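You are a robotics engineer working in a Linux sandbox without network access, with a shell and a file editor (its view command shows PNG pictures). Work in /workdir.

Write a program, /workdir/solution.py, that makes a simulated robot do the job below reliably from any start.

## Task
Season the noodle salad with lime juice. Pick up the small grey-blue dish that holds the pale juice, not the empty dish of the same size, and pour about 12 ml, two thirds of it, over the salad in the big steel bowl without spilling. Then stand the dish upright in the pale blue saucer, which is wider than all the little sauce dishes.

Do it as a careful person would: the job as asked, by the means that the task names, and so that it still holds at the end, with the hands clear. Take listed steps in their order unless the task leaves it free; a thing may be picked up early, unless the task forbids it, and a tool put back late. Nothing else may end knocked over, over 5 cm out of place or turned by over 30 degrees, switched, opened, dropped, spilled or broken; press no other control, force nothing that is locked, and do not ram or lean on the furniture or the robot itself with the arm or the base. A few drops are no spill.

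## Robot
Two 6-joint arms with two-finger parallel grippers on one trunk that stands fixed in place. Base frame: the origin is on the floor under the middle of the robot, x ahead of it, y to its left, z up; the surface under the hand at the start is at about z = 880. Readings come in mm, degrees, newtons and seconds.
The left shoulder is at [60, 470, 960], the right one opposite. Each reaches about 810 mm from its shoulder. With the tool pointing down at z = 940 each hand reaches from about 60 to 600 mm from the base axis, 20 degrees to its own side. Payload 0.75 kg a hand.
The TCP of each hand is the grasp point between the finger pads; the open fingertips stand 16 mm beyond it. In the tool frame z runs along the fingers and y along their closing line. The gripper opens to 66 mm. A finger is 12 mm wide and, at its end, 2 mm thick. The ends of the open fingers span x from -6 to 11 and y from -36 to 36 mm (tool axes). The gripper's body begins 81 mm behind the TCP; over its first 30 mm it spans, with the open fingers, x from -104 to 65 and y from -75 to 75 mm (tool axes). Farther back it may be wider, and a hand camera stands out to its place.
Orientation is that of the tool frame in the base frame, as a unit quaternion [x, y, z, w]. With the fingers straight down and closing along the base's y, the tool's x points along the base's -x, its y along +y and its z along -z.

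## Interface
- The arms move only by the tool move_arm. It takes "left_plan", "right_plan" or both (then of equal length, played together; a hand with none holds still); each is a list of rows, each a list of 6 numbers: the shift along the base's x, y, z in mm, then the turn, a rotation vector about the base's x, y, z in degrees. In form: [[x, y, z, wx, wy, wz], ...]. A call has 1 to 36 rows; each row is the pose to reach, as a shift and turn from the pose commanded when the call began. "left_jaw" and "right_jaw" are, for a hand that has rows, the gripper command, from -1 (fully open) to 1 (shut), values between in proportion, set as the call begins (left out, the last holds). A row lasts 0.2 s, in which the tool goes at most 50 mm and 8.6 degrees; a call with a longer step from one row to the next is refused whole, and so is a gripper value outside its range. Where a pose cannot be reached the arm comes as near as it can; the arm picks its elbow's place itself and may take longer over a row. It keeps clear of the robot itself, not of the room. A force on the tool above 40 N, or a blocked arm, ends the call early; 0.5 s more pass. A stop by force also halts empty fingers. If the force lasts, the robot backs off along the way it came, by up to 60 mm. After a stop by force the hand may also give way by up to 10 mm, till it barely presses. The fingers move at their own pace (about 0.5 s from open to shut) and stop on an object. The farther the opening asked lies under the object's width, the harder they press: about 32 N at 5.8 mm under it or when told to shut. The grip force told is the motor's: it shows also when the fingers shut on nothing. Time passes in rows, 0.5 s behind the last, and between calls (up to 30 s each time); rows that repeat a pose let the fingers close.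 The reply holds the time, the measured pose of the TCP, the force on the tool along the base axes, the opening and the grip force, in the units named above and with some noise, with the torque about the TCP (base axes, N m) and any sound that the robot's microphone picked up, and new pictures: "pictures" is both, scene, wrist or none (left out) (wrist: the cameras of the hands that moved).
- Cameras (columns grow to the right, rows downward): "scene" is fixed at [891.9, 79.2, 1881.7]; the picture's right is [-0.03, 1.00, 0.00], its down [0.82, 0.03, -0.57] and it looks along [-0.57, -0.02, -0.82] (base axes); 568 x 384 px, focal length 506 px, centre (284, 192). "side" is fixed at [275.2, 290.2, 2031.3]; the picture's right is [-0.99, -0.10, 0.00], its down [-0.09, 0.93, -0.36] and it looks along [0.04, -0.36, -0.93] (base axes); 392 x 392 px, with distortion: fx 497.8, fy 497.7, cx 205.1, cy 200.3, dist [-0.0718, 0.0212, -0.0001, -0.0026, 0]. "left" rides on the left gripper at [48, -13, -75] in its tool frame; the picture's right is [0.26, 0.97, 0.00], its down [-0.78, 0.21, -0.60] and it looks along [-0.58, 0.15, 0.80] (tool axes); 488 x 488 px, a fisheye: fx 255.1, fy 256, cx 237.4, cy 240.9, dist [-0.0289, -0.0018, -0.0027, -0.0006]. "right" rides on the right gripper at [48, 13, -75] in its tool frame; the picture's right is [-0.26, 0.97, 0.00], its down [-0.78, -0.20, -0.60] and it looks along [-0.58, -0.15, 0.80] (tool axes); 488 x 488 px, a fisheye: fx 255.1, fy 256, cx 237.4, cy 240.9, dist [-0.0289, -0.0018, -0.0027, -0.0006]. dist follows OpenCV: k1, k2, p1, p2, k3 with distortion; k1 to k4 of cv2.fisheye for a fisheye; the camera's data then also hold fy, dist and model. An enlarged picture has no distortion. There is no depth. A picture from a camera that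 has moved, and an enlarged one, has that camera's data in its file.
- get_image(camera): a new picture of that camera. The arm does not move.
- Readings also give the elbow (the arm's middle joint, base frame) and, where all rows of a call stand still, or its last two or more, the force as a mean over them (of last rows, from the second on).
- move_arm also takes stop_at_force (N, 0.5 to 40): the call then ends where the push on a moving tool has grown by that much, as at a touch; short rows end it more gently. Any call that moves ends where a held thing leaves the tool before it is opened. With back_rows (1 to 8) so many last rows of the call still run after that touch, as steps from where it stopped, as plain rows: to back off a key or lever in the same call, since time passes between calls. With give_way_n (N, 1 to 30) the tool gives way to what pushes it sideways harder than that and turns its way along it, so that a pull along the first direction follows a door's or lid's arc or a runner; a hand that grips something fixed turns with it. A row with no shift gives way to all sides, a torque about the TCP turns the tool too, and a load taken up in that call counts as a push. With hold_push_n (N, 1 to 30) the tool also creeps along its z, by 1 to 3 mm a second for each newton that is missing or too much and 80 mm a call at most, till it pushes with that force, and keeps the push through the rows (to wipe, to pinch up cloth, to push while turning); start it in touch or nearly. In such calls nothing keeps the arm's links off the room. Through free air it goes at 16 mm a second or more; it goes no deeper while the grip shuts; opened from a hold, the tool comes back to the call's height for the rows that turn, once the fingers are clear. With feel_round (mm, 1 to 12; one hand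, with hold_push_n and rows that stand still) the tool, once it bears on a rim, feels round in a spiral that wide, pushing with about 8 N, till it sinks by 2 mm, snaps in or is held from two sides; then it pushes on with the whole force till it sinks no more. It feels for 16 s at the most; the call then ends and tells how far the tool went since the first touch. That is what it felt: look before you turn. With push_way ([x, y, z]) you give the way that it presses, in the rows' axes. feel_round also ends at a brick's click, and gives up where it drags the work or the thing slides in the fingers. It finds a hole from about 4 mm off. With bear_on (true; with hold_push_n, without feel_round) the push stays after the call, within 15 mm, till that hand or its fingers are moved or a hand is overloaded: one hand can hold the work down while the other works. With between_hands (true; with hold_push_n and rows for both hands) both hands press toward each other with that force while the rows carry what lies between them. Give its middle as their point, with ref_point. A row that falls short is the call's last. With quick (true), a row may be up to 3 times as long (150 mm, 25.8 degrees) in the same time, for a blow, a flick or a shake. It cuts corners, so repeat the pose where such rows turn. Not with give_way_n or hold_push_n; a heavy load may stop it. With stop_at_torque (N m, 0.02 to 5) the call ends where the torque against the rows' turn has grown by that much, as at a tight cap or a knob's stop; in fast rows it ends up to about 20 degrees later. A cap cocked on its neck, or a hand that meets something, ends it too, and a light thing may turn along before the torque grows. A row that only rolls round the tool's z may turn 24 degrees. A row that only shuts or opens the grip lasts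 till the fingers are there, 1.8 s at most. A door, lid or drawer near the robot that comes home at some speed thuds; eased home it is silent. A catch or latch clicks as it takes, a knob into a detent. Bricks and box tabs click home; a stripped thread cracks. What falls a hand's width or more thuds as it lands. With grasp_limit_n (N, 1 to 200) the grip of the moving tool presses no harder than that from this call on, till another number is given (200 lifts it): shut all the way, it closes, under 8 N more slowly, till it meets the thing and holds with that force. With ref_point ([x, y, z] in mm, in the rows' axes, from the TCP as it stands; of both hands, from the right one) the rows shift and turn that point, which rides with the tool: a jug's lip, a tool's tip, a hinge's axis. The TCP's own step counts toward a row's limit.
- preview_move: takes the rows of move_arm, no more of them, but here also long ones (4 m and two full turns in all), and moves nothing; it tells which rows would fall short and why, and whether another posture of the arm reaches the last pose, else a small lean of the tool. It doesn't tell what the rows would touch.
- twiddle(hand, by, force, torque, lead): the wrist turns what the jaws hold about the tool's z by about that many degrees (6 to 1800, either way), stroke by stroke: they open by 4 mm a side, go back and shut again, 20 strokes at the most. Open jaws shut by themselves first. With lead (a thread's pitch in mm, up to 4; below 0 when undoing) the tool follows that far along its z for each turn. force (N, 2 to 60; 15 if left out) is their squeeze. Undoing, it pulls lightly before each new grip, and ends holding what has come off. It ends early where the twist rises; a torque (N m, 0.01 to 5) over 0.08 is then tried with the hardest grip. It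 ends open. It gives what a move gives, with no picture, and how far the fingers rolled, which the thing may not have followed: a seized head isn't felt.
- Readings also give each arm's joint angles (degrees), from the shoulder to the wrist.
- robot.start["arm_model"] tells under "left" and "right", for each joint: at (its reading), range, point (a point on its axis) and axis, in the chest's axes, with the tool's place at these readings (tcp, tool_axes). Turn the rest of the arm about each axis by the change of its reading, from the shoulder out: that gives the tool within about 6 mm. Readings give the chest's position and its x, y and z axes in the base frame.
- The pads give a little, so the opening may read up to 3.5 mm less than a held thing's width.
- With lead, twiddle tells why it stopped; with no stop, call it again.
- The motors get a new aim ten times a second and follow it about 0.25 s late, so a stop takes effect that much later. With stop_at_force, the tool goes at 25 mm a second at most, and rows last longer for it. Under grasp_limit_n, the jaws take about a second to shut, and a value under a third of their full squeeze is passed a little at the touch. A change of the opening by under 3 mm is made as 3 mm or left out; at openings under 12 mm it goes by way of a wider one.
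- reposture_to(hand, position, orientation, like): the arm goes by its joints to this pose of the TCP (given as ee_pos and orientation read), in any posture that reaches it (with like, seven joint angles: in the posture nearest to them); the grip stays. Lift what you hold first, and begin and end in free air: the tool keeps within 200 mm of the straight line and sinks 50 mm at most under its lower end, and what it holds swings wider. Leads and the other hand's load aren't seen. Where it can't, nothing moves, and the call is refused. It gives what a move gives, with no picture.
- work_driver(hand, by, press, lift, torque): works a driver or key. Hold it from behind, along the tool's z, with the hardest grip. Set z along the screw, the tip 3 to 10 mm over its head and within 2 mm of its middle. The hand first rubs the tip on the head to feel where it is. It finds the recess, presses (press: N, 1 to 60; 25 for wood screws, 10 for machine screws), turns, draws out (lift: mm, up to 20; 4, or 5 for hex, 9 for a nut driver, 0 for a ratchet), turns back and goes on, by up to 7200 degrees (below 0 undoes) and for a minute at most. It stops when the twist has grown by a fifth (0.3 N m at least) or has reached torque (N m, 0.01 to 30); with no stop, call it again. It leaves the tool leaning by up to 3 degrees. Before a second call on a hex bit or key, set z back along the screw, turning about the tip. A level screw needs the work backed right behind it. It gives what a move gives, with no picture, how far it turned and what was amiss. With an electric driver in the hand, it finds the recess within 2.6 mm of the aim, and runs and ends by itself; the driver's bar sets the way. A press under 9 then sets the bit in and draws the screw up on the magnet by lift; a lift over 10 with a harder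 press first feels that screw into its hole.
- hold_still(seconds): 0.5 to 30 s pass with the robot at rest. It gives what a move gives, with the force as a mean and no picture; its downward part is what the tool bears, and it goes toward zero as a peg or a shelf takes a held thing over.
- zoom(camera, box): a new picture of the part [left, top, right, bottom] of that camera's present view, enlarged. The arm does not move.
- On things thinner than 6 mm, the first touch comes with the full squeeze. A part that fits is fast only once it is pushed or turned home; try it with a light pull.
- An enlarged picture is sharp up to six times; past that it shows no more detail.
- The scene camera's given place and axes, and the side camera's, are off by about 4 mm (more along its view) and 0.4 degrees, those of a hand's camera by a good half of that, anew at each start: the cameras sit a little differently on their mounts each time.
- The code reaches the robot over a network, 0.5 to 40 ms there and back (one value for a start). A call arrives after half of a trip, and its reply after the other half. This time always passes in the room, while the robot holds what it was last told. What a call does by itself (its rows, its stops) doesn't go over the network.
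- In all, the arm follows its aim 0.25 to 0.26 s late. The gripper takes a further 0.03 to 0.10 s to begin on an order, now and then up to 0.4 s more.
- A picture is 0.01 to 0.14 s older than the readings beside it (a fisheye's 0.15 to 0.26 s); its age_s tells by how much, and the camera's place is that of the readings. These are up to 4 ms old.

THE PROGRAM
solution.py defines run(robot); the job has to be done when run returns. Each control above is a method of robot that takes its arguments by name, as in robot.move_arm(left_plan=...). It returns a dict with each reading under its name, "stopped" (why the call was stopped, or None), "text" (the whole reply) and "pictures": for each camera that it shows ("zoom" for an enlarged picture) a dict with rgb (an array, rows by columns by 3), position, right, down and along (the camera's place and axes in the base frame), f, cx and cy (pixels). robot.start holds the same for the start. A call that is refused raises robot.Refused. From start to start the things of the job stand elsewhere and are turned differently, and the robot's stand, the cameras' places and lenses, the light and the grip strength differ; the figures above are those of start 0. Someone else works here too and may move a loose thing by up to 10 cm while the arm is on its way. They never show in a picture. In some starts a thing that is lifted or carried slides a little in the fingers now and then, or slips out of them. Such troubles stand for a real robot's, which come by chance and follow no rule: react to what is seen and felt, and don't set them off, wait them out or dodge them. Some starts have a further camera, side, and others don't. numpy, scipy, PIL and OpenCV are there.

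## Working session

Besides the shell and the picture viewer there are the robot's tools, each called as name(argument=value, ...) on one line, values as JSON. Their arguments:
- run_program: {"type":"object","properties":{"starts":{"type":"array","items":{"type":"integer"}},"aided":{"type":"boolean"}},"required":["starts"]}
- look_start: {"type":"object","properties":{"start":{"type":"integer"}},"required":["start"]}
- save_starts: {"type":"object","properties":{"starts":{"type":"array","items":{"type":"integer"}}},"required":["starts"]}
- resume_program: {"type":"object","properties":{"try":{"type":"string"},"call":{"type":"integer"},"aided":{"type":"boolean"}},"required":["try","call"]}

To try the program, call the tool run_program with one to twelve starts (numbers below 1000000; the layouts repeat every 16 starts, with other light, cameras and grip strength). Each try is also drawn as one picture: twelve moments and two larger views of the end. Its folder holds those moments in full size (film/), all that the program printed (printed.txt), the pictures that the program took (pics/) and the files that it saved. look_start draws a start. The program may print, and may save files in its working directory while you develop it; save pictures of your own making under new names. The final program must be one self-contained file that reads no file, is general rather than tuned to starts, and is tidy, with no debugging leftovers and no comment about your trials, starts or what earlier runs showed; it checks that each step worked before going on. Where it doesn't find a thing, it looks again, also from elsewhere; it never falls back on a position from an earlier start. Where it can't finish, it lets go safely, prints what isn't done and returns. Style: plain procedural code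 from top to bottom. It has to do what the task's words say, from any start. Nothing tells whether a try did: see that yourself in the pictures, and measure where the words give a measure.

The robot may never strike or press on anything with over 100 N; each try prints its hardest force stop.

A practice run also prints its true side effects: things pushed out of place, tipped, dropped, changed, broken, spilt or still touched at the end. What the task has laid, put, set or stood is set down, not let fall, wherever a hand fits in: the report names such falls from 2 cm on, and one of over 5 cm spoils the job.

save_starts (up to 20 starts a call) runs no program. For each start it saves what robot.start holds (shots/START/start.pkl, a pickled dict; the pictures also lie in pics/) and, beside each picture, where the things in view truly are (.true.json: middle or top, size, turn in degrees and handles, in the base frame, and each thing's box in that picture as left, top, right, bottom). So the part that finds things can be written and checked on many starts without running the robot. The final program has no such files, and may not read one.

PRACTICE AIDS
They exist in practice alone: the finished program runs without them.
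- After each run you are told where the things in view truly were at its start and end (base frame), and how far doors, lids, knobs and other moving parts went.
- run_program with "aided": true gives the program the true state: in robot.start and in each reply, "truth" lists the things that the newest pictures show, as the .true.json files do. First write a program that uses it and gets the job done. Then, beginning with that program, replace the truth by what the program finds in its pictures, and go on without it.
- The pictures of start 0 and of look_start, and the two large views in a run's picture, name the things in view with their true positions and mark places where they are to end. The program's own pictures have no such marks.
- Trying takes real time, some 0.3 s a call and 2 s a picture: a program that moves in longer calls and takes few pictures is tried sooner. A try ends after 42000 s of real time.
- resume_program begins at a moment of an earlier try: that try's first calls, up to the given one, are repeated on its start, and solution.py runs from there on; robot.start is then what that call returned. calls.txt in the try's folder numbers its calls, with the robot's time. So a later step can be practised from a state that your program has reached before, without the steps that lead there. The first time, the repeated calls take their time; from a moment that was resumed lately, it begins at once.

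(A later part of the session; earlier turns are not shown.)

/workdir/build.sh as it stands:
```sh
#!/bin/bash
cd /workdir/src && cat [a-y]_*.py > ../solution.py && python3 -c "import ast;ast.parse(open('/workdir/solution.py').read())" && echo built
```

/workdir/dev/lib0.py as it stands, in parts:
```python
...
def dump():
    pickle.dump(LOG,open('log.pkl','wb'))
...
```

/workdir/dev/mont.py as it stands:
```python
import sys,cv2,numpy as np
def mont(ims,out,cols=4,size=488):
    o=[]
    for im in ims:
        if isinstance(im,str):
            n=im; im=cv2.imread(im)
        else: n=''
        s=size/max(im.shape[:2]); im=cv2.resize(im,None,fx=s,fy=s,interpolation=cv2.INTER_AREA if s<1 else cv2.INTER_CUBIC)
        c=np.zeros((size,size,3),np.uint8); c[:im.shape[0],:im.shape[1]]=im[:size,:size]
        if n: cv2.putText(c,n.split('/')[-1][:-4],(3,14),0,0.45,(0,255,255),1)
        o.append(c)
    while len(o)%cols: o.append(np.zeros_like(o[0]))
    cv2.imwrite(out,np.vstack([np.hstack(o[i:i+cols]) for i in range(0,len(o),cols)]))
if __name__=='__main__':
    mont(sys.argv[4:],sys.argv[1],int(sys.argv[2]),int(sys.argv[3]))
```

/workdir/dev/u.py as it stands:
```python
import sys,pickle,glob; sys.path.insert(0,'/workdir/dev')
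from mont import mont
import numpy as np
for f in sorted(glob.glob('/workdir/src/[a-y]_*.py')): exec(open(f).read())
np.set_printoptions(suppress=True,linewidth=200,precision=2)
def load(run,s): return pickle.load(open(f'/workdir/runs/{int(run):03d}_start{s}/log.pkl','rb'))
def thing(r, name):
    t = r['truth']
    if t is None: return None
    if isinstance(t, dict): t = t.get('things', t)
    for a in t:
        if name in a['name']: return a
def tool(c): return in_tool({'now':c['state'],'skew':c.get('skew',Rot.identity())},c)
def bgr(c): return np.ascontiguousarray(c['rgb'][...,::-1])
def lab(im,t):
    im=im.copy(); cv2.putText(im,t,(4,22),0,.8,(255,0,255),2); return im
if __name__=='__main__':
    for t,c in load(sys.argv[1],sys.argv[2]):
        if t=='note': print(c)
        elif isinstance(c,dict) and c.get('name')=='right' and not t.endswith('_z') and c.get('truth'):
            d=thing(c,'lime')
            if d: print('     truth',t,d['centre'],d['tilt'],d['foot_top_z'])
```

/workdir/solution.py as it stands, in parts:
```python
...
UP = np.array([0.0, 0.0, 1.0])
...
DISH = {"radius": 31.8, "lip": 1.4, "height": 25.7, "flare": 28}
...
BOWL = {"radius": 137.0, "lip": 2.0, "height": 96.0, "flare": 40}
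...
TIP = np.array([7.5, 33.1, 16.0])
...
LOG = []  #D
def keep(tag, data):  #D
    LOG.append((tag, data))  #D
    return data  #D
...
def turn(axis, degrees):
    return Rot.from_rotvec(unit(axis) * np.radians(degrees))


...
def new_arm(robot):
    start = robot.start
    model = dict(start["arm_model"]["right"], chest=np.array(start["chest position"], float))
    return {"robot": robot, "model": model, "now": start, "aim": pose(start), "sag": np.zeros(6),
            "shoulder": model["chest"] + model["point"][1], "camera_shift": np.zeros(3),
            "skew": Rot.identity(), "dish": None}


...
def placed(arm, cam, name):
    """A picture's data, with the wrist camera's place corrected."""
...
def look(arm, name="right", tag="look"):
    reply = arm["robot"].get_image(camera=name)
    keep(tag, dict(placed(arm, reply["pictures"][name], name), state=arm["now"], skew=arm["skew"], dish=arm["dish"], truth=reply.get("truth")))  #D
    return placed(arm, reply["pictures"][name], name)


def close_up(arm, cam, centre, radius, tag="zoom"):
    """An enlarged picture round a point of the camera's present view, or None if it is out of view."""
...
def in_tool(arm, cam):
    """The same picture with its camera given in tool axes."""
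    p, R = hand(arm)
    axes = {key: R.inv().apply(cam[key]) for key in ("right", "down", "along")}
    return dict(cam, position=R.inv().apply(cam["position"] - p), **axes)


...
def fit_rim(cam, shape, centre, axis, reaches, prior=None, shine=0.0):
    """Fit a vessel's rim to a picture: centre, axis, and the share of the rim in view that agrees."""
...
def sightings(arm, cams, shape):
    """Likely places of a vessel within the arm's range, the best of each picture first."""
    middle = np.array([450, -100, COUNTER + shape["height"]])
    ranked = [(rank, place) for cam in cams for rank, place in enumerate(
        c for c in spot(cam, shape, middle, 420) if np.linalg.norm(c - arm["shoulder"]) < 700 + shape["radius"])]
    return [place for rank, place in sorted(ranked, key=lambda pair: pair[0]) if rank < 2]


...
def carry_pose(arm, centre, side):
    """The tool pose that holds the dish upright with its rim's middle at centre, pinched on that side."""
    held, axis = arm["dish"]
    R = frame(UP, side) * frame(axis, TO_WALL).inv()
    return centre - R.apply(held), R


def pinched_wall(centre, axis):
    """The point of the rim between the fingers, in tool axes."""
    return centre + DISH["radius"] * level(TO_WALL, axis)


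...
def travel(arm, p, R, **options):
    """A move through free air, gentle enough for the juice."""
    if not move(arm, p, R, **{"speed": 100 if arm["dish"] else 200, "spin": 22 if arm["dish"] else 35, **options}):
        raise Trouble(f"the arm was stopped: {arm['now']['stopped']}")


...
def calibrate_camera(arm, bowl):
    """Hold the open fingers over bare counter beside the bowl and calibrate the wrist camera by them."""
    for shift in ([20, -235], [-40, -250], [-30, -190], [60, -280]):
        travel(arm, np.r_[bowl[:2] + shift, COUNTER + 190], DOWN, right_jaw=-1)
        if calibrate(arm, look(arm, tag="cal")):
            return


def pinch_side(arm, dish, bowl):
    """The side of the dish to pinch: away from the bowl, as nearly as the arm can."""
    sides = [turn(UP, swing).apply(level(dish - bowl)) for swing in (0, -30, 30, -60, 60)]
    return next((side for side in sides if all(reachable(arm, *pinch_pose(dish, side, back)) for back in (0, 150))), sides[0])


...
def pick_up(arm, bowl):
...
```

```bash
cd /workdir; cd dev && python3 s.py 11 2>&1 | grep -v "^  down\|calibrate\|File\|~~\|Traceback" | cut -c1-420; python3 u.py 11 11 | grep -v coarse | cut -c1-190 | tail -32
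```

```text
== 11/4 
  depth shu16.7 lif16.3 lif16.0 aft16.3 dum16.4
  pour  
  juice [['21.3', '0.048'], ['21.1', '0.053'], ['21.3', '0.050']] coarse fits 3 looks 3
   open C [ 1.5 27.  14.5] n [-0.001  0.423 -0.906]
   ! top 0
== 11/5 
  depth shu17.0 lif16.6 lif12.6 13.9 12.9 13.8 13.8 13.7 13.1 12.9 14.3 13.5 13.4 aft9.0 dum10.1
  pour  2.1/2 21.2 c.05 q.63 | 11.7/12 19.2 c.06 q.49 | 17.3/18 19.0 c.05 q.47 | 20.1/21 13.4 c.07 q.47 | 23.0/24 10.9 c.14 q.54 | 26.4/27 8.2 c.15 q.54 | 29.3/30 5.6 c.15 q.43 | 3.5/4 10.9 c.04 q.44 | 1.1/2 6.2 c.09 q.47 | 0.3/0 10.6 c.04 q.51
  juice [['21.3', '0.049'], ['21.1', '0.054'], ['21.1', '0.048']] coarse fits 52 looks 4
   open C [ 1.2 27.3 13.8] n [-0.001  0.423 -0.906]
   ! top 29
== 11/7 
  depth shu17.5 lif17.2 lif17.5 15.7 14.8 15.1 15.3 15.0 14.9 15.8 15.6 16.0 16.2 15.4 aft14.4 dum14.9
  pour  0.4/0 20.8 c.05 q.58 | 11.7/12 17.8 c.07 q.49 | 17.3/17 19.2 c.08 q.49 | 19.7/20 13.1 c.06 q.50 | 22.4/23 11.2 c.13 q.46 | 26.0/27 8.2 c.14 q.46 | 30.0/30 6.1 c.16 q.45 | 30.7/31 5.4 c.16 q.44 | 2.2/2 9.6 c.04 q.56 | 1.1/1 9.6 c.04 q.56 | 0.6/1 9.8 c.04 q.67
  juice [['20.9', '0.053'], ['20.9', '0.052'], ['20.9', '0.048']] coarse fits 4 looks 4
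   open C [ 3.5 27.7 13.2] n [-0.002  0.42  -0.908]
   ! top 31
== 11/8 
  depth shu16.0 lif15.0 lif14.9 14.9 15.2 15.3 14.8 14.6 14.0 14.7 14.0 14.3 14.5 14.5 aft14.6 dum13.1(q0.37)
  pour  0.1/0 20.9 c.05 q.58 | 11.7/12 18.7 c.08 q.50 | 17.3/17 18.6 c.07 q.46 | 19.8/20 14.3 c.07 q.41 | 22.6/23 11.8 c.12 q.43 | 25.4/26 7.5 c.12 q.43 | 29.7/30 6.3 c.16 q.43 | 32.9/33 5.5 c.15 q.51 | 1.0/1 8.8 c.04 q.50 | 0.5/1 8.9 c.04 q.53 | 0.1/0 8.8 c.04 q.52
  juice [['21.1', '0.048'], ['21.3', '0.051'], ['21.3', '0.047']] coarse fits 4 looks 4
   open C [ 1.1 26.8 16. ] n [-0.003  0.422 -0.907]
   ! top 33
    raise Trouble(f"the arm was stopped: {arm['now']['stopped']}")
<run_path>.Trouble: the arm was stopped: stopped in row 15 (right hand): the held thing left the tool; the commanded pose is now the measured one
  depth shu18.3 lif16.3 lif12.4 0.7 1.9 -2.3 -3.3 -3.2 -2.6 -3.5 -3.9 -5.6 -5.6 -5.8
  pour  2.5/3 21.5 c.04 q.60 | 10.0/11 16.3 c.06 q.42 | 15.6/17 18.6 c.05 q.45 | 20.1/21 11.6 c.08 q.47 | 22.8/24 9.3 c.09 q.47 | 26.5/27 7.5 c.09 q.44 | 28.5/30 5.1 c.11 q.48 | 31.0/32 4.6 c.11 q.45 | 1.1/4 9.6 c.03 q.54 | 1.0/3 9.7 c.03 q.66 | 0.6/4 9.3 c.04 q.65
  juice [['20.9', '0.049'], ['20.9', '0.050'], ['21.3', '0.047']] coarse fits 4 looks 4
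   open C [ 1.8 26.8 14.2] n [ 0.002  0.422 -0.907]
   ! top 31
== 11/11 ^^^^^^^^^^^^^^^^^^^^^^^^^^^^^^^^^^^^^^^^^^^^^
    raise Trouble(f"the arm was stopped: {arm['now']['stopped']}")
<run_path>.Trouble: the arm was stopped: stopped in row 18 (right hand): the held thing left the tool; the commanded pose is now the measured one
  depth shu16.1 lif14.7 lif14.6 4.8 -0.6
  pour  2.3/2 20.9 c.05 q.67 | 9.7/10 19.4 c.06 q.50
  juice [['21.3', '0.051'], ['21.5', '0.052'], ['21.3', '0.049']] coarse fits 4 looks 4
   open C [ 3.9 25.4 16. ] n [-0.007  0.423 -0.906]
   ! top 33
t 14.9 move [ 490.5 -327.8  922. ] err [-1.9  0.7 -1.9  0.   0.6  0.1] F [-14.9, -1.4, -0.7] w 22.6 
t 16.4 move [ 490.5 -327.8  922. ] err [ 1.2 -1.4 -0.3 -0.1  0.  -0.2] F [1.5, 1.0, -4.9] w 22.6 
t 18.0 move [ 490.5 -327.8  922. ] err [-0.5  0.3 -1.5  0.2  0.1  0.1] F [20.1, 1.6, -0.3] w 22.6 
     truth pre [482.0, -290.0, 893.0] 0 [880.0, 907.0]
t 20.8 move [ 489.3 -320.2  905.7] err [ 1.2  0.8  2.2  0.1 -0.4  0. ] F [4.6, 0.1, 6.0] w 22.6 
  open C [ 3.9 25.4 16. ] n [-0.007  0.423 -0.906]
     truth open [482.0, -290.0, 893.0] 0 [880.0, 907.0]
t 23.9 jaws 0 {'grasp_limit_n': 3} w 3.3 f 5.6 p [489.5, -319.4, 906.1] 
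t 25.1 jaws 0 {'grasp_limit_n': 7} w 3.3 f 5.1 p [489.5, -319.3, 906.0] 
t 26.2 jaws 0 {'grasp_limit_n': 12} w 3.0 f 11.6 p [489.4, -319.0, 906.1] 
     truth shut [482.0, -289.0, 894.0] 0 [880.0, 907.0]
  shut C [ 3.  26.8 13.7] n [-0.012  0.435 -0.901] q 0.95 depth 16.1 w 3.0
t 28.8 move [ 489.5 -319.9  919.8] err [-0.9 -0.5 -4.4 -0.3  0.7 -0.3] F [8.4, 2.5, -5.6] w 3.0 
     truth lift1 [481.0, -290.0, 903.0] 1 [889.0, 917.0]
  lift1 C [ 2.5 26.8 15.2] n [-0.011  0.437 -0.899] q 0.93 depth 14.7 w 3.0
t 33.3 move [ 489.1 -320.6 1041.1] err [ 0.5 -1.9 -1.4 -0.4  0.2 -0.2] F [0.4, 1.0, -10.3] w 3.0 
     truth lift2 [481.0, -292.0, 1028.0] 1 [1014.0, 1042.0]
  lift2 C [ 0.6 27.2 15.5] n [-0.047  0.442 -0.896] q 0.77 depth 14.6 w 3.0
  ! top 33
t 39.8 move [ 338.1  -27.9 1042.6] err [-3.   1.7  3.1 -0.5 -0.8  0.2] F [-9.3, -17.1, -8.7] w 2.6 
     truth loc [349.0, 8.0, 1028.0] 1 [1014.0, 1042.0]
t 43.5 move [346.6  -9.6 991.1] err [-2.7  2.   5.6  0.5 -0.3 -0.1] F [0.6, 2.9, 6.4] w 2.6 
     truth tip [359.0, 27.0, 979.0] 2 [964.0, 994.0]
  tip C [ 2.9 27.4 25.4] n [-0.004  0.444 -0.896] q 0.88 depth 4.8 w 2.6
  bowl [416.7  14.7 970. ] tilt 0.1 q 0.67
  POUR asked 0.0 tilt 2.3 left 20.86 c 0.059
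t 48.8 move [348.5 -16.8 981.4] err [ 1.7 -0.3 -3.9 -0.5 -0.  -0.2] F [12.0, 18.4, 1.4] w 2.6 
     truth tip [362.0, 21.0, 958.0] 10 [936.0, 979.0]
  tip C [ 2.4 26.8 31. ] n [ 0.016  0.454 -0.891] q 0.77 depth -0.6 w 2.6
  bowl [415.2  14.9 968.5] tilt 0.9 q 0.50
  POUR asked 12.0 tilt 9.7 left 19.35 c 0.062
t 53.4 move [348.4 -20.5 978.1] err [ 1.4  0.5  1.3  0.1 -0.6 -0.4] F [4.8, 3.7, 3.8] w 0.0 stopped in row 18 (right hand): the held thing left the tool; the commanded pose is now the measur
```

```bash
cd /workdir && cat > src/z_x4.py <<'EOF'
def gauge(arm, tag):
    centre, axis = arm["dish"]
    near = in_tool(arm, close_up(arm, arm["lens"], centre, 44, "g_z"))
    fits = [fit_rim(near, DISH, centre + [0, 0, slide], axis, (5, 3, 1.5, 0.8), pinch_prior, 0.4) for slide in (0, 6, 12)]
    centre, axis, share = max(fits, key=lambda fit: fit[2])
    r = arm['now']
    keep("note", f"G {tag} t {r['time_s']} depth {TIP[2] - pinched_wall(centre, axis)[2]:.1f} x {centre[0]:.1f} nx {axis[0]:.3f} q {share:.2f} w {r['right_grip_width']} f {r['right_grip_force']} {r.get('heard') or ''}")
    if share > .45: arm["dish"] = centre, axis
def job(arm):
    pictures = arm["robot"].start["pictures"]
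    arm["overview"] = [placed(arm, pictures[name], name) for name in ("scene", "side") if name in pictures]
    bowl = sightings(arm, arm["overview"], BOWL)[0]
    calibrate_camera(arm, bowl)
    arm["lens"] = in_tool(arm, look(arm))
    dish = pick_up(arm, bowl)
    side = pinch_side(arm, dish, bowl)
    top = dish + 135 * UP
    gauge(arm, 'top')
    arm["now"] = arm["robot"].hold_still(seconds=10); gauge(arm, 'still')
    for k in (1, 2, 3, 2, 1, 0):
        travel(arm, *carry_pose(arm, top + [0, 60 * k, 0], side)); gauge(arm, 'y60')
    for a in (-30, 0, -30, 0):
        travel(arm, *carry_pose(arm, top, turn(UP, a).apply(side))); gauge(arm, 'roll')
    for k in (1, 0):
        travel(arm, *carry_pose(arm, top + [0, 250 * k, 0], side)); gauge(arm, 'y250')
    for k in (1, 0):
        travel(arm, *carry_pose(arm, top - [0, 0, 90 * k], side), speed=60); gauge(arm, 'z90')
    for k in (1, 0):
        travel(arm, *carry_pose(arm, top + [0, 250 * k, 0], side)); gauge(arm, 'y250')
def run(robot):
    keep("start", robot.start)
    arm = new_arm(robot)
    try:
        job(arm)
    except Exception as x:
        print(str(x)[:80])
    pickle.dump(LOG, open('log.pkl', 'wb'))
EOF
./build.sh && cat src/z_x4.py >> solution.py && echo "GRIP=(3,7,15,200)" >> solution.py
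cat > dev/g.py <<'EOF'
from u import *
import re
run=sys.argv[1]
for s in sorted(int(d.split('start')[1]) for d in glob.glob(f'/workdir/runs/{int(run):03d}_start*')):
    N=[c for t,c in load(run,s) if t=='note' and ' depth ' in c]
    f=[n.split(' f ')[1].split()[0] for n in N if n.startswith('G')][:1]
    print(s,f,' '.join(f"{n.split()[1 if n[0]=='G' else 0]}:{re.search(r'depth (.\S*)',n)[1]}({re.search(r' w (.\S*)',n)[1]})" for n in N))
EOF
```

```text
built
```

run_program(starts=[9,11,5,0], aided=true)

```text
start 9: the program ran to its end; ended at 66 s after 53 calls; force stops 0; side effects: lime dish is still touched; picture: runs/012_start9/film.png
truly, at the start (base frame, mm): grey-blue dish of lime juice middle [422.0, -161.0, 893.0], turned 101.0 degrees; big steel salad bowl middle [360.0, 120.0, 929.0], turned -90.0 degrees; saucer top [555.0, -169.0, 884.0], turned -90.0 degrees; slice of tomato middle [307.0, 42.0, 926.0], turned -90.0 degrees; strip of chilli middle [285.0, 74.0, 918.0], turned -78.0 degrees; crumb of minced pork middle [372.0, 38.0, 914.0], turned -87.0 degrees; crumb of minced pork middle [361.0, 43.0, 911.0], turned -86.0 degrees; slice of tomato middle [313.0, 68.0, 914.0], turned -92.0 degrees; crumb of minced pork middle [352.0, 46.0, 910.0], turned -90.0 degrees; strip of chilli middle [369.0, 41.0, 909.0], turned -73.0 degrees; pinch of chopped herbs middle [328.0, 57.0, 903.0], turned -90.0 degrees; slice of tomato middle [335.0, 79.0, 917.0], turned -91.0 degrees; pinch of chopped herbs middle [366.0, 54.0, 903.0], turned -90.0 degrees; pinch of chopped herbs middle [304.0, 76.0, 903.0], turned -90.0 degrees; crumb of minced pork middle [289.0, 97.0, 910.0], turned -89.0 degrees; pinch of chopped herbs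 middle [345.0, 80.0, 903.0], turned -91.0 degrees
truly, at the end (base frame, mm): grey-blue dish of lime juice middle [423.0, -160.0, 1028.0], turned 105.0 degrees; big steel salad bowl middle [360.0, 120.0, 929.0], turned -90.0 degrees; saucer top [555.0, -169.0, 884.0], turned -90.0 degrees; pale blue saucer middle [555.0, -169.0, 891.0], turned -90.0 degrees; crumb of minced pork middle [372.0, 38.0, 914.0], turned -87.0 degrees; strip of chilli middle [369.0, 41.0, 909.0], turned -73.0 degrees; crumb of minced pork middle [361.0, 43.0, 911.0], turned -86.0 degrees; half onion middle [634.0, -65.0, 895.0], turned -90.0 degrees; crumb of minced pork middle [352.0, 46.0, 910.0], turned -90.0 degrees; slice of tomato middle [307.0, 42.0, 926.0], turned -90.0 degrees; pinch of chopped herbs middle [366.0, 54.0, 903.0], turned -90.0 degrees; pinch of chopped herbs middle [402.0, 62.0, 903.0], turned -90.0 degrees; strip of chilli middle [683.0, -168.0, 896.0], turned -88.0 degrees; lilac dish of chilli strips middle [684.0, -178.0, 890.0], turned -90.0 degrees; strip of chilli middle [690.0, -171.0, 895.0], turned -89.0 degrees; pinch of chopped herbs middle [328.0, 57.0, 903.0], turned -90.0 degrees
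a pose is out of the arm's reach

start 11: the program ran to its end; ended at 81 s after 59 calls; force stops 0; side effects: spilled 17 ml or g; lime dish was dropped, not set down; something was spilt; picture: runs/012_start11/film.png
truly, at the start (base frame, mm): grey-blue dish of lime juice middle [482.0, -290.0, 893.0], turned 88.0 degrees; big steel salad bowl middle [410.0, 20.0, 929.0], turned -90.0 degrees; saucer top [605.0, -269.0, 884.0], turned -90.0 degrees; slice of tomato middle [357.0, -58.0, 926.0], turned -90.0 degrees; crumb of minced pork middle [422.0, -62.0, 914.0], turned -87.0 degrees; strip of chilli middle [419.0, -59.0, 909.0], turned -73.0 degrees; strip of chilli middle [335.0, -26.0, 918.0], turned -78.0 degrees; slice of tomato middle [363.0, -32.0, 914.0], turned -92.0 degrees; pinch of chopped herbs middle [378.0, -43.0, 903.0], turned -90.0 degrees; slice of tomato middle [385.0, -21.0, 917.0], turned -91.0 degrees; pinch of chopped herbs middle [416.0, -46.0, 903.0], turned -90.0 degrees; pinch of chopped herbs middle [354.0, -24.0, 903.0], turned -90.0 degrees; pinch of chopped herbs middle [395.0, -20.0, 903.0], turned -91.0 degrees; strip of chilli middle [420.0, -14.0, 913.0], turned -83.0 degrees; pinch of chopped herbs middle [452.0, -38.0, 903.0], turned -90.0 degrees; strip of chilli middle [441.0, -6.0, 922.0], turned -90.0 degrees
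truly, at the end (base frame, mm): grey-blue dish of lime juice middle [473.0, -263.0, 893.0], turned 81.0 degrees; big steel salad bowl middle [410.0, 20.0, 929.0], turned -90.0 degrees; saucer top [605.0, -269.0, 884.0], turned -90.0 degrees; pale blue saucer middle [605.0, -269.0, 891.0], turned -90.0 degrees; strip of chilli middle [733.0, -268.0, 896.0], turned -88.0 degrees; half onion middle [684.0, -165.0, 895.0], turned -90.0 degrees; lilac dish of chilli strips middle [734.0, -278.0, 890.0], turned -90.0 degrees; strip of chilli middle [740.0, -271.0, 895.0], turned -89.0 degrees; crumb of minced pork middle [422.0, -62.0, 914.0], turned -87.0 degrees; strip of chilli middle [419.0, -59.0, 909.0], turned -73.0 degrees; strip of chilli middle [757.0, -287.0, 899.0], turned -91.0 degrees; strip of chilli middle [757.0, -283.0, 901.0], turned -90.0 degrees; pinch of chopped herbs middle [416.0, -46.0, 903.0], turned -90.0 degrees; slice of tomato middle [357.0, -58.0, 926.0], turned -90.0 degrees; pinch of chopped herbs middle [452.0, -38.0, 903.0], turned -90.0 degrees; pinch of chopped herbs middle [378.0, -43.0, 903.0], turned -90.0 degrees
the arm was stopped: stopped in row 6 (right hand): the held thing left the tool

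start 5: the program ran to its end; ended at 94 s after 65 calls; force stops 0; side effects: lime dish is still touched; picture: runs/012_start5/film.png
truly, at the start (base frame, mm): grey-blue dish of lime juice middle [335.0, -281.0, 893.0], turned -12.0 degrees; big steel salad bowl middle [360.0, 20.0, 929.0], turned -90.0 degrees; saucer top [555.0, -269.0, 884.0], turned -90.0 degrees; slice of tomato middle [307.0, -58.0, 926.0], turned -90.0 degrees; crumb of minced pork middle [372.0, -62.0, 914.0], turned -87.0 degrees; crumb of minced pork middle [361.0, -57.0, 911.0], turned -86.0 degrees; strip of chilli middle [369.0, -59.0, 909.0], turned -73.0 degrees; crumb of minced pork middle [352.0, -54.0, 910.0], turned -90.0 degrees; slice of tomato middle [313.0, -32.0, 914.0], turned -92.0 degrees; strip of chilli middle [285.0, -26.0, 918.0], turned -78.0 degrees; pinch of chopped herbs middle [328.0, -43.0, 903.0], turned -90.0 degrees; pinch of chopped herbs middle [366.0, -46.0, 903.0], turned -90.0 degrees; crumb of minced pork middle [382.0, -43.0, 911.0], turned -90.0 degrees; slice of tomato middle [335.0, -21.0, 917.0], turned -91.0 degrees; pale blue saucer middle [555.0, -269.0, 891.0], turned -90.0 degrees; pinch of chopped herbs middle [304.0, -24.0, 903.0], turned -90.0 degrees
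truly, at the end (base frame, mm): grey-blue dish of lime juice middle [333.0, -280.0, 1030.0], turned 2.0 degrees; big steel salad bowl middle [360.0, 20.0, 929.0], turned -90.0 degrees; saucer top [555.0, -269.0, 884.0], turned -90.0 degrees; pale blue saucer middle [555.0, -269.0, 891.0], turned -90.0 degrees; slice of tomato middle [307.0, -58.0, 926.0], turned -90.0 degrees; crumb of minced pork middle [372.0, -62.0, 914.0], turned -87.0 degrees; strip of chilli middle [369.0, -59.0, 909.0], turned -73.0 degrees; crumb of minced pork middle [361.0, -57.0, 911.0], turned -86.0 degrees; crumb of minced pork middle [352.0, -54.0, 910.0], turned -90.0 degrees; pinch of chopped herbs middle [366.0, -46.0, 903.0], turned -90.0 degrees; crumb of minced pork middle [382.0, -43.0, 911.0], turned -90.0 degrees; pinch of chopped herbs middle [328.0, -43.0, 903.0], turned -90.0 degrees; slice of tomato middle [313.0, -32.0, 914.0], turned -92.0 degrees; strip of chilli middle [285.0, -26.0, 918.0], turned -78.0 degrees; pinch of chopped herbs middle [402.0, -38.0, 903.0], turned -90.0 degrees; slice of tomato middle [335.0, -21.0, 917.0], turned -91.0 degrees

start 0: the program ran to its end; ended at 95 s after 65 calls; force stops 0; side effects: lime dish is still touched; picture: runs/012_start0/film.png
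truly, at the start (base frame, mm): grey-blue dish of lime juice middle [340.0, -212.0, 893.0], turned 140.0 degrees; big steel salad bowl middle [360.0, 20.0, 929.0], turned -90.0 degrees; saucer top [555.0, -269.0, 884.0], turned -90.0 degrees; slice of tomato middle [307.0, -58.0, 926.0], turned -90.0 degrees; crumb of minced pork middle [372.0, -62.0, 914.0], turned -87.0 degrees; crumb of minced pork middle [361.0, -57.0, 911.0], turned -86.0 degrees; strip of chilli middle [369.0, -59.0, 909.0], turned -73.0 degrees; crumb of minced pork middle [352.0, -54.0, 910.0], turned -90.0 degrees; slice of tomato middle [313.0, -32.0, 914.0], turned -92.0 degrees; strip of chilli middle [285.0, -26.0, 918.0], turned -78.0 degrees; pinch of chopped herbs middle [328.0, -43.0, 903.0], turned -90.0 degrees; pinch of chopped herbs middle [366.0, -46.0, 903.0], turned -90.0 degrees; crumb of minced pork middle [382.0, -43.0, 911.0], turned -90.0 degrees; slice of tomato middle [335.0, -21.0, 917.0], turned -91.0 degrees; pinch of chopped herbs middle [304.0, -24.0, 903.0], turned -90.0 degrees; pinch of chopped herbs middle [345.0, -20.0, 903.0], turned -91.0 degrees
truly, at the end (base frame, mm): grey-blue dish of lime juice middle [337.0, -210.0, 1035.0], turned 137.0 degrees; big steel salad bowl middle [360.0, 20.0, 929.0], turned -90.0 degrees; saucer top [555.0, -269.0, 884.0], turned -90.0 degrees; slice of tomato middle [307.0, -58.0, 926.0], turned -90.0 degrees; crumb of minced pork middle [372.0, -62.0, 914.0], turned -87.0 degrees; crumb of minced pork middle [361.0, -57.0, 911.0], turned -86.0 degrees; strip of chilli middle [369.0, -59.0, 909.0], turned -73.0 degrees; crumb of minced pork middle [352.0, -54.0, 910.0], turned -90.0 degrees; pinch of chopped herbs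 middle [366.0, -46.0, 903.0], turned -90.0 degrees; crumb of minced pork middle [382.0, -43.0, 911.0], turned -90.0 degrees; pinch of chopped herbs middle [328.0, -43.0, 903.0], turned -90.0 degrees; slice of tomato middle [313.0, -32.0, 914.0], turned -92.0 degrees; strip of chilli middle [285.0, -26.0, 918.0], turned -78.0 degrees; slice of tomato middle [335.0, -21.0, 917.0], turned -91.0 degrees; pinch of chopped herbs middle [402.0, -38.0, 903.0], turned -90.0 degrees; pinch of chopped herbs middle [345.0, -20.0, 903.0], turned -91.0 degrees
```

```bash
cd /workdir/dev && python3 g.py 12
```

```text
0 ['31.4'] shut:15.7(3.1) lift1:13.7(3.1) lift2:14.4(3.1) top:14.5(3.1) still:14.6(3.1) y60:14.6(3.1) y60:14.2(3.1) y60:13.8(3.1) y60:14.4(3.1) y60:14.5(3.1) y60:14.3(3.1) roll:11.9(2.6) roll:12.7(2.6) roll:13.0(2.6) roll:12.6(2.6) y250:8.9(2.6) y250:9.6(2.3) z90:8.1(2.3) z90:9.3(2.3) y250:6.5(2.3) y250:7.1(2.3)
5 ['25.1'] shut:16.9(3.4) lift1:16.4(3.1) lift2:16.4(3.1) top:16.3(3.1) still:16.5(3.1) y60:16.7(3.1) y60:16.5(3.1) y60:16.7(3.1) y60:16.6(3.1) y60:16.2(3.1) y60:16.6(3.1) roll:15.4(3.1) roll:16.5(3.1) roll:15.4(3.1) roll:16.5(3.1) y250:17.0(3.1) y250:15.9(3.1) z90:14.9(3.1) z90:15.7(3.1) y250:16.7(3.1) y250:12.2(2.7)
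9 ['23.5'] shut:16.6(3.2) lift1:15.6(3.1) lift2:15.6(3.1) top:15.9(3.1) still:14.1(3.1) y60:15.9(3.1) y60:16.6(3.1) y60:14.6(3.1) y60:17.4(3.1) y60:16.0(3.1) y60:15.5(3.1) roll:16.7(3.1) roll:15.9(3.1) roll:17.3(2.9) roll:16.6(2.9)
11 ['29.2'] shut:16.7(3.0) lift1:16.5(2.6) lift2:11.8(2.6) top:11.9(2.6) still:13.5(2.6) y60:12.5(2.6) y60:13.9(2.6) y60:13.1(2.6) y60:13.6(2.6) y60:5.9(2.2) y60:7.0(2.2) roll:9.5(2.2) roll:6.6(2.2) roll:7.4(2.2) roll:5.6(2.2) y250:7.0(2.2) y250:0.2(2.2)
```

```bash
cd /workdir; cd dev && cat > x11.py <<'EOF'
from u import *
for s in sys.argv[2:]:
    L=load(sys.argv[1],s); B=np.array(thing(L[0][1],'steel')['centre']); print('start',s); prev=None
    for t,c in L:
        if isinstance(c,dict) and c.get('truth') and t in('loc','tip','after','dump','lift2') and thing(c,'lime'):
            d=thing(c,'lime'); a=np.radians(d['tilt']); low=d['centre'][2]-13.5*np.cos(a)-22*np.sin(a)
            T=[(np.array(x['centre'])-B*[1,1,0]).astype(int).tolist() for x in c['truth'] if 'tomato' in x['name']]
            print('  ',t,c['state']['time_s'],(np.array(d['centre'])-B)[:2],d['tilt'],'low %.0f'%low,sorted(T)[:4])
EOF
python3 x11.py 11 5 8 | cut -c1-170
```

```text
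start 5
   loc 6.2 [ -25. -301.] 0 low 880 [[-53, -78, 926], [-47, -52, 914], [-25, -41, 917]]
   loc 9.1 [ -25. -301.] 0 low 880 [[-53, -78, 926], [-47, -52, 914], [-25, -41, 917]]
   loc 11.2 [ -25. -301.] 0 low 880 [[-53, -78, 926], [-47, -52, 914]]
   lift2 28.3 [ -27. -301.] 2 low 1010 [[-53, -78, 926], [-47, -52, 914], [-25, -41, 917]]
   loc 34.2 [-40. -31.] 6 low 1001 [[-75, 4, 921], [-66, 5, 916], [-53, -78, 926], [-47, -52, 914]]
   tip 39.7 [-51.  -4.] 2 low 967 [[-75, 4, 921], [-66, 5, 916], [-53, -78, 926], [-47, -52, 914]]
   tip 44.8 [-52.   1.] 12 low 949 [[-75, 4, 921], [-66, 5, 916], [-53, -78, 926], [-47, -52, 914]]
   tip 50.9 [-53.  -4.] 18 low 943 [[-75, 4, 921], [-66, 5, 916], [-53, -78, 926], [-47, -52, 914]]
   tip 55.6 [-52.  -4.] 21 low 940 [[-75, 4, 921], [-66, 5, 916], [-53, -78, 926], [-47, -52, 914]]
   tip 60.4 [-50.  -4.] 24 low 940 [[-75, 4, 921], [-66, 5, 916], [-53, -78, 926], [-47, -52, 914]]
   tip 65.3 [-51.  -1.] 27 low 944 [[-75, 4, 921], [-66, 5, 916], [-53, -78, 926], [-47, -52, 914]]
   tip 70.1 [-52.  -4.] 30 low 941 [[-74, -1, 913], [-55, -2, 915], [-50, -74, 920], [-46, -46, 911]]
   tip 77.4 [-47. -13.] 4 low 955 [[-74, -1, 913], [-55, -1, 915], [-49, -74, 920], [-46, -46, 911]]
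   tip 81.9 [-46. -11.] 2 low 955 [[-74, -1, 913], [-55, -1, 915], [-49, -74, 920], [-46, -46, 911]]
   tip 86.2 [-46. -12.] 0 low 962 [[-74, -1, 913], [-55, -1, 915], [-49, -74, 920], [-46, -46, 911]]
   after 93.4 [ -59. -258.] 2 low 1011 [[-49, -74, 920], [-46, -46, 911], [0, -67, 916]]
   dump 121.9 [ -31. -272.] 87 low 988 [[-49, -74, 920], [-46, -46, 911], [0, -67, 916]]
start 8
   loc 6.1 [  34. -218.] 0 low 880 [[-53, -78, 926]]
   loc 8.9 [  34. -218.] 0 low 880 [[-53, -78, 926], [-47, -52, 914]]
   loc 11.0 [  34. -218.] 0 low 880 [[-53, -78, 926], [-47, -52, 914]]
   lift2 33.4 [  38. -218.] 1 low 1011 [[-53, -78, 926], [-47, -52, 914]]
   loc 38.1 [-72. -41.] 2 low 1019 [[-75, 4, 921], [-66, 5, 916], [-53, -78, 926], [-47, -52, 914]]
   tip 42.1 [-53.  -6.] 0 low 968 [[-75, 4, 921], [-66, 5, 916], [-53, -78, 926], [-47, -52, 914]]
   tip 46.9 [-51.  -7.] 12 low 944 [[-75, 4, 921], [-66, 5, 916], [-53, -78, 926], [-47, -52, 914]]
   tip 53.2 [-52.  -5.] 17 low 938 [[-75, 4, 921], [-66, 5, 916], [-53, -78, 926], [-47, -52, 914]]
   tip 58.0 [-55.  -5.] 20 low 938 [[-75, 4, 921], [-66, 5, 916], [-53, -78, 926], [-47, -52, 914]]
   tip 63.1 [-52.  -3.] 23 low 942 [[-75, 4, 921], [-66, 5, 916], [-53, -78, 926], [-47, -52, 914]]
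   tip 68.3 [-50.  -5.] 26 low 940 [[-75, 4, 919], [-64, 3, 915], [-50, -76, 921], [-45, -49, 912]]
   tip 73.6 [-51.  -4.] 30 low 943 [[-74, 8, 918], [-63, 5, 914], [-47, -70, 916], [-45, -40, 911]]
   tip 78.6 [-52.  -6.] 33 low 938 [[-74, 8, 918], [-63, 5, 914], [-47, -70, 916], [-45, -40, 911]]
   tip 86.7 [-52.   0.] 1 low 971 [[-74, 8, 918], [-63, 5, 914], [-47, -70, 916], [-45, -40, 911]]
   tip 91.1 [-51.  -3.] 1 low 974 [[-74, 8, 918], [-63, 5, 914], [-47, -70, 916], [-45, -40, 911]]
   tip 95.5 [-51.  -1.] 0 low 976 [[-74, 8, 918], [-63, 5, 914], [-47, -70, 916], [-45, -40, 911]]
   after 102.8 [ -58. -258.] 0 low 1030 [[-47, -70, 916], [-45, -40, 911], [0, -50, 911]]
   dump 132.0 [ -53. -271.] 85 low 963 [[-42, -33, 911], [-37, -65, 911], [2, -53, 911]]
```

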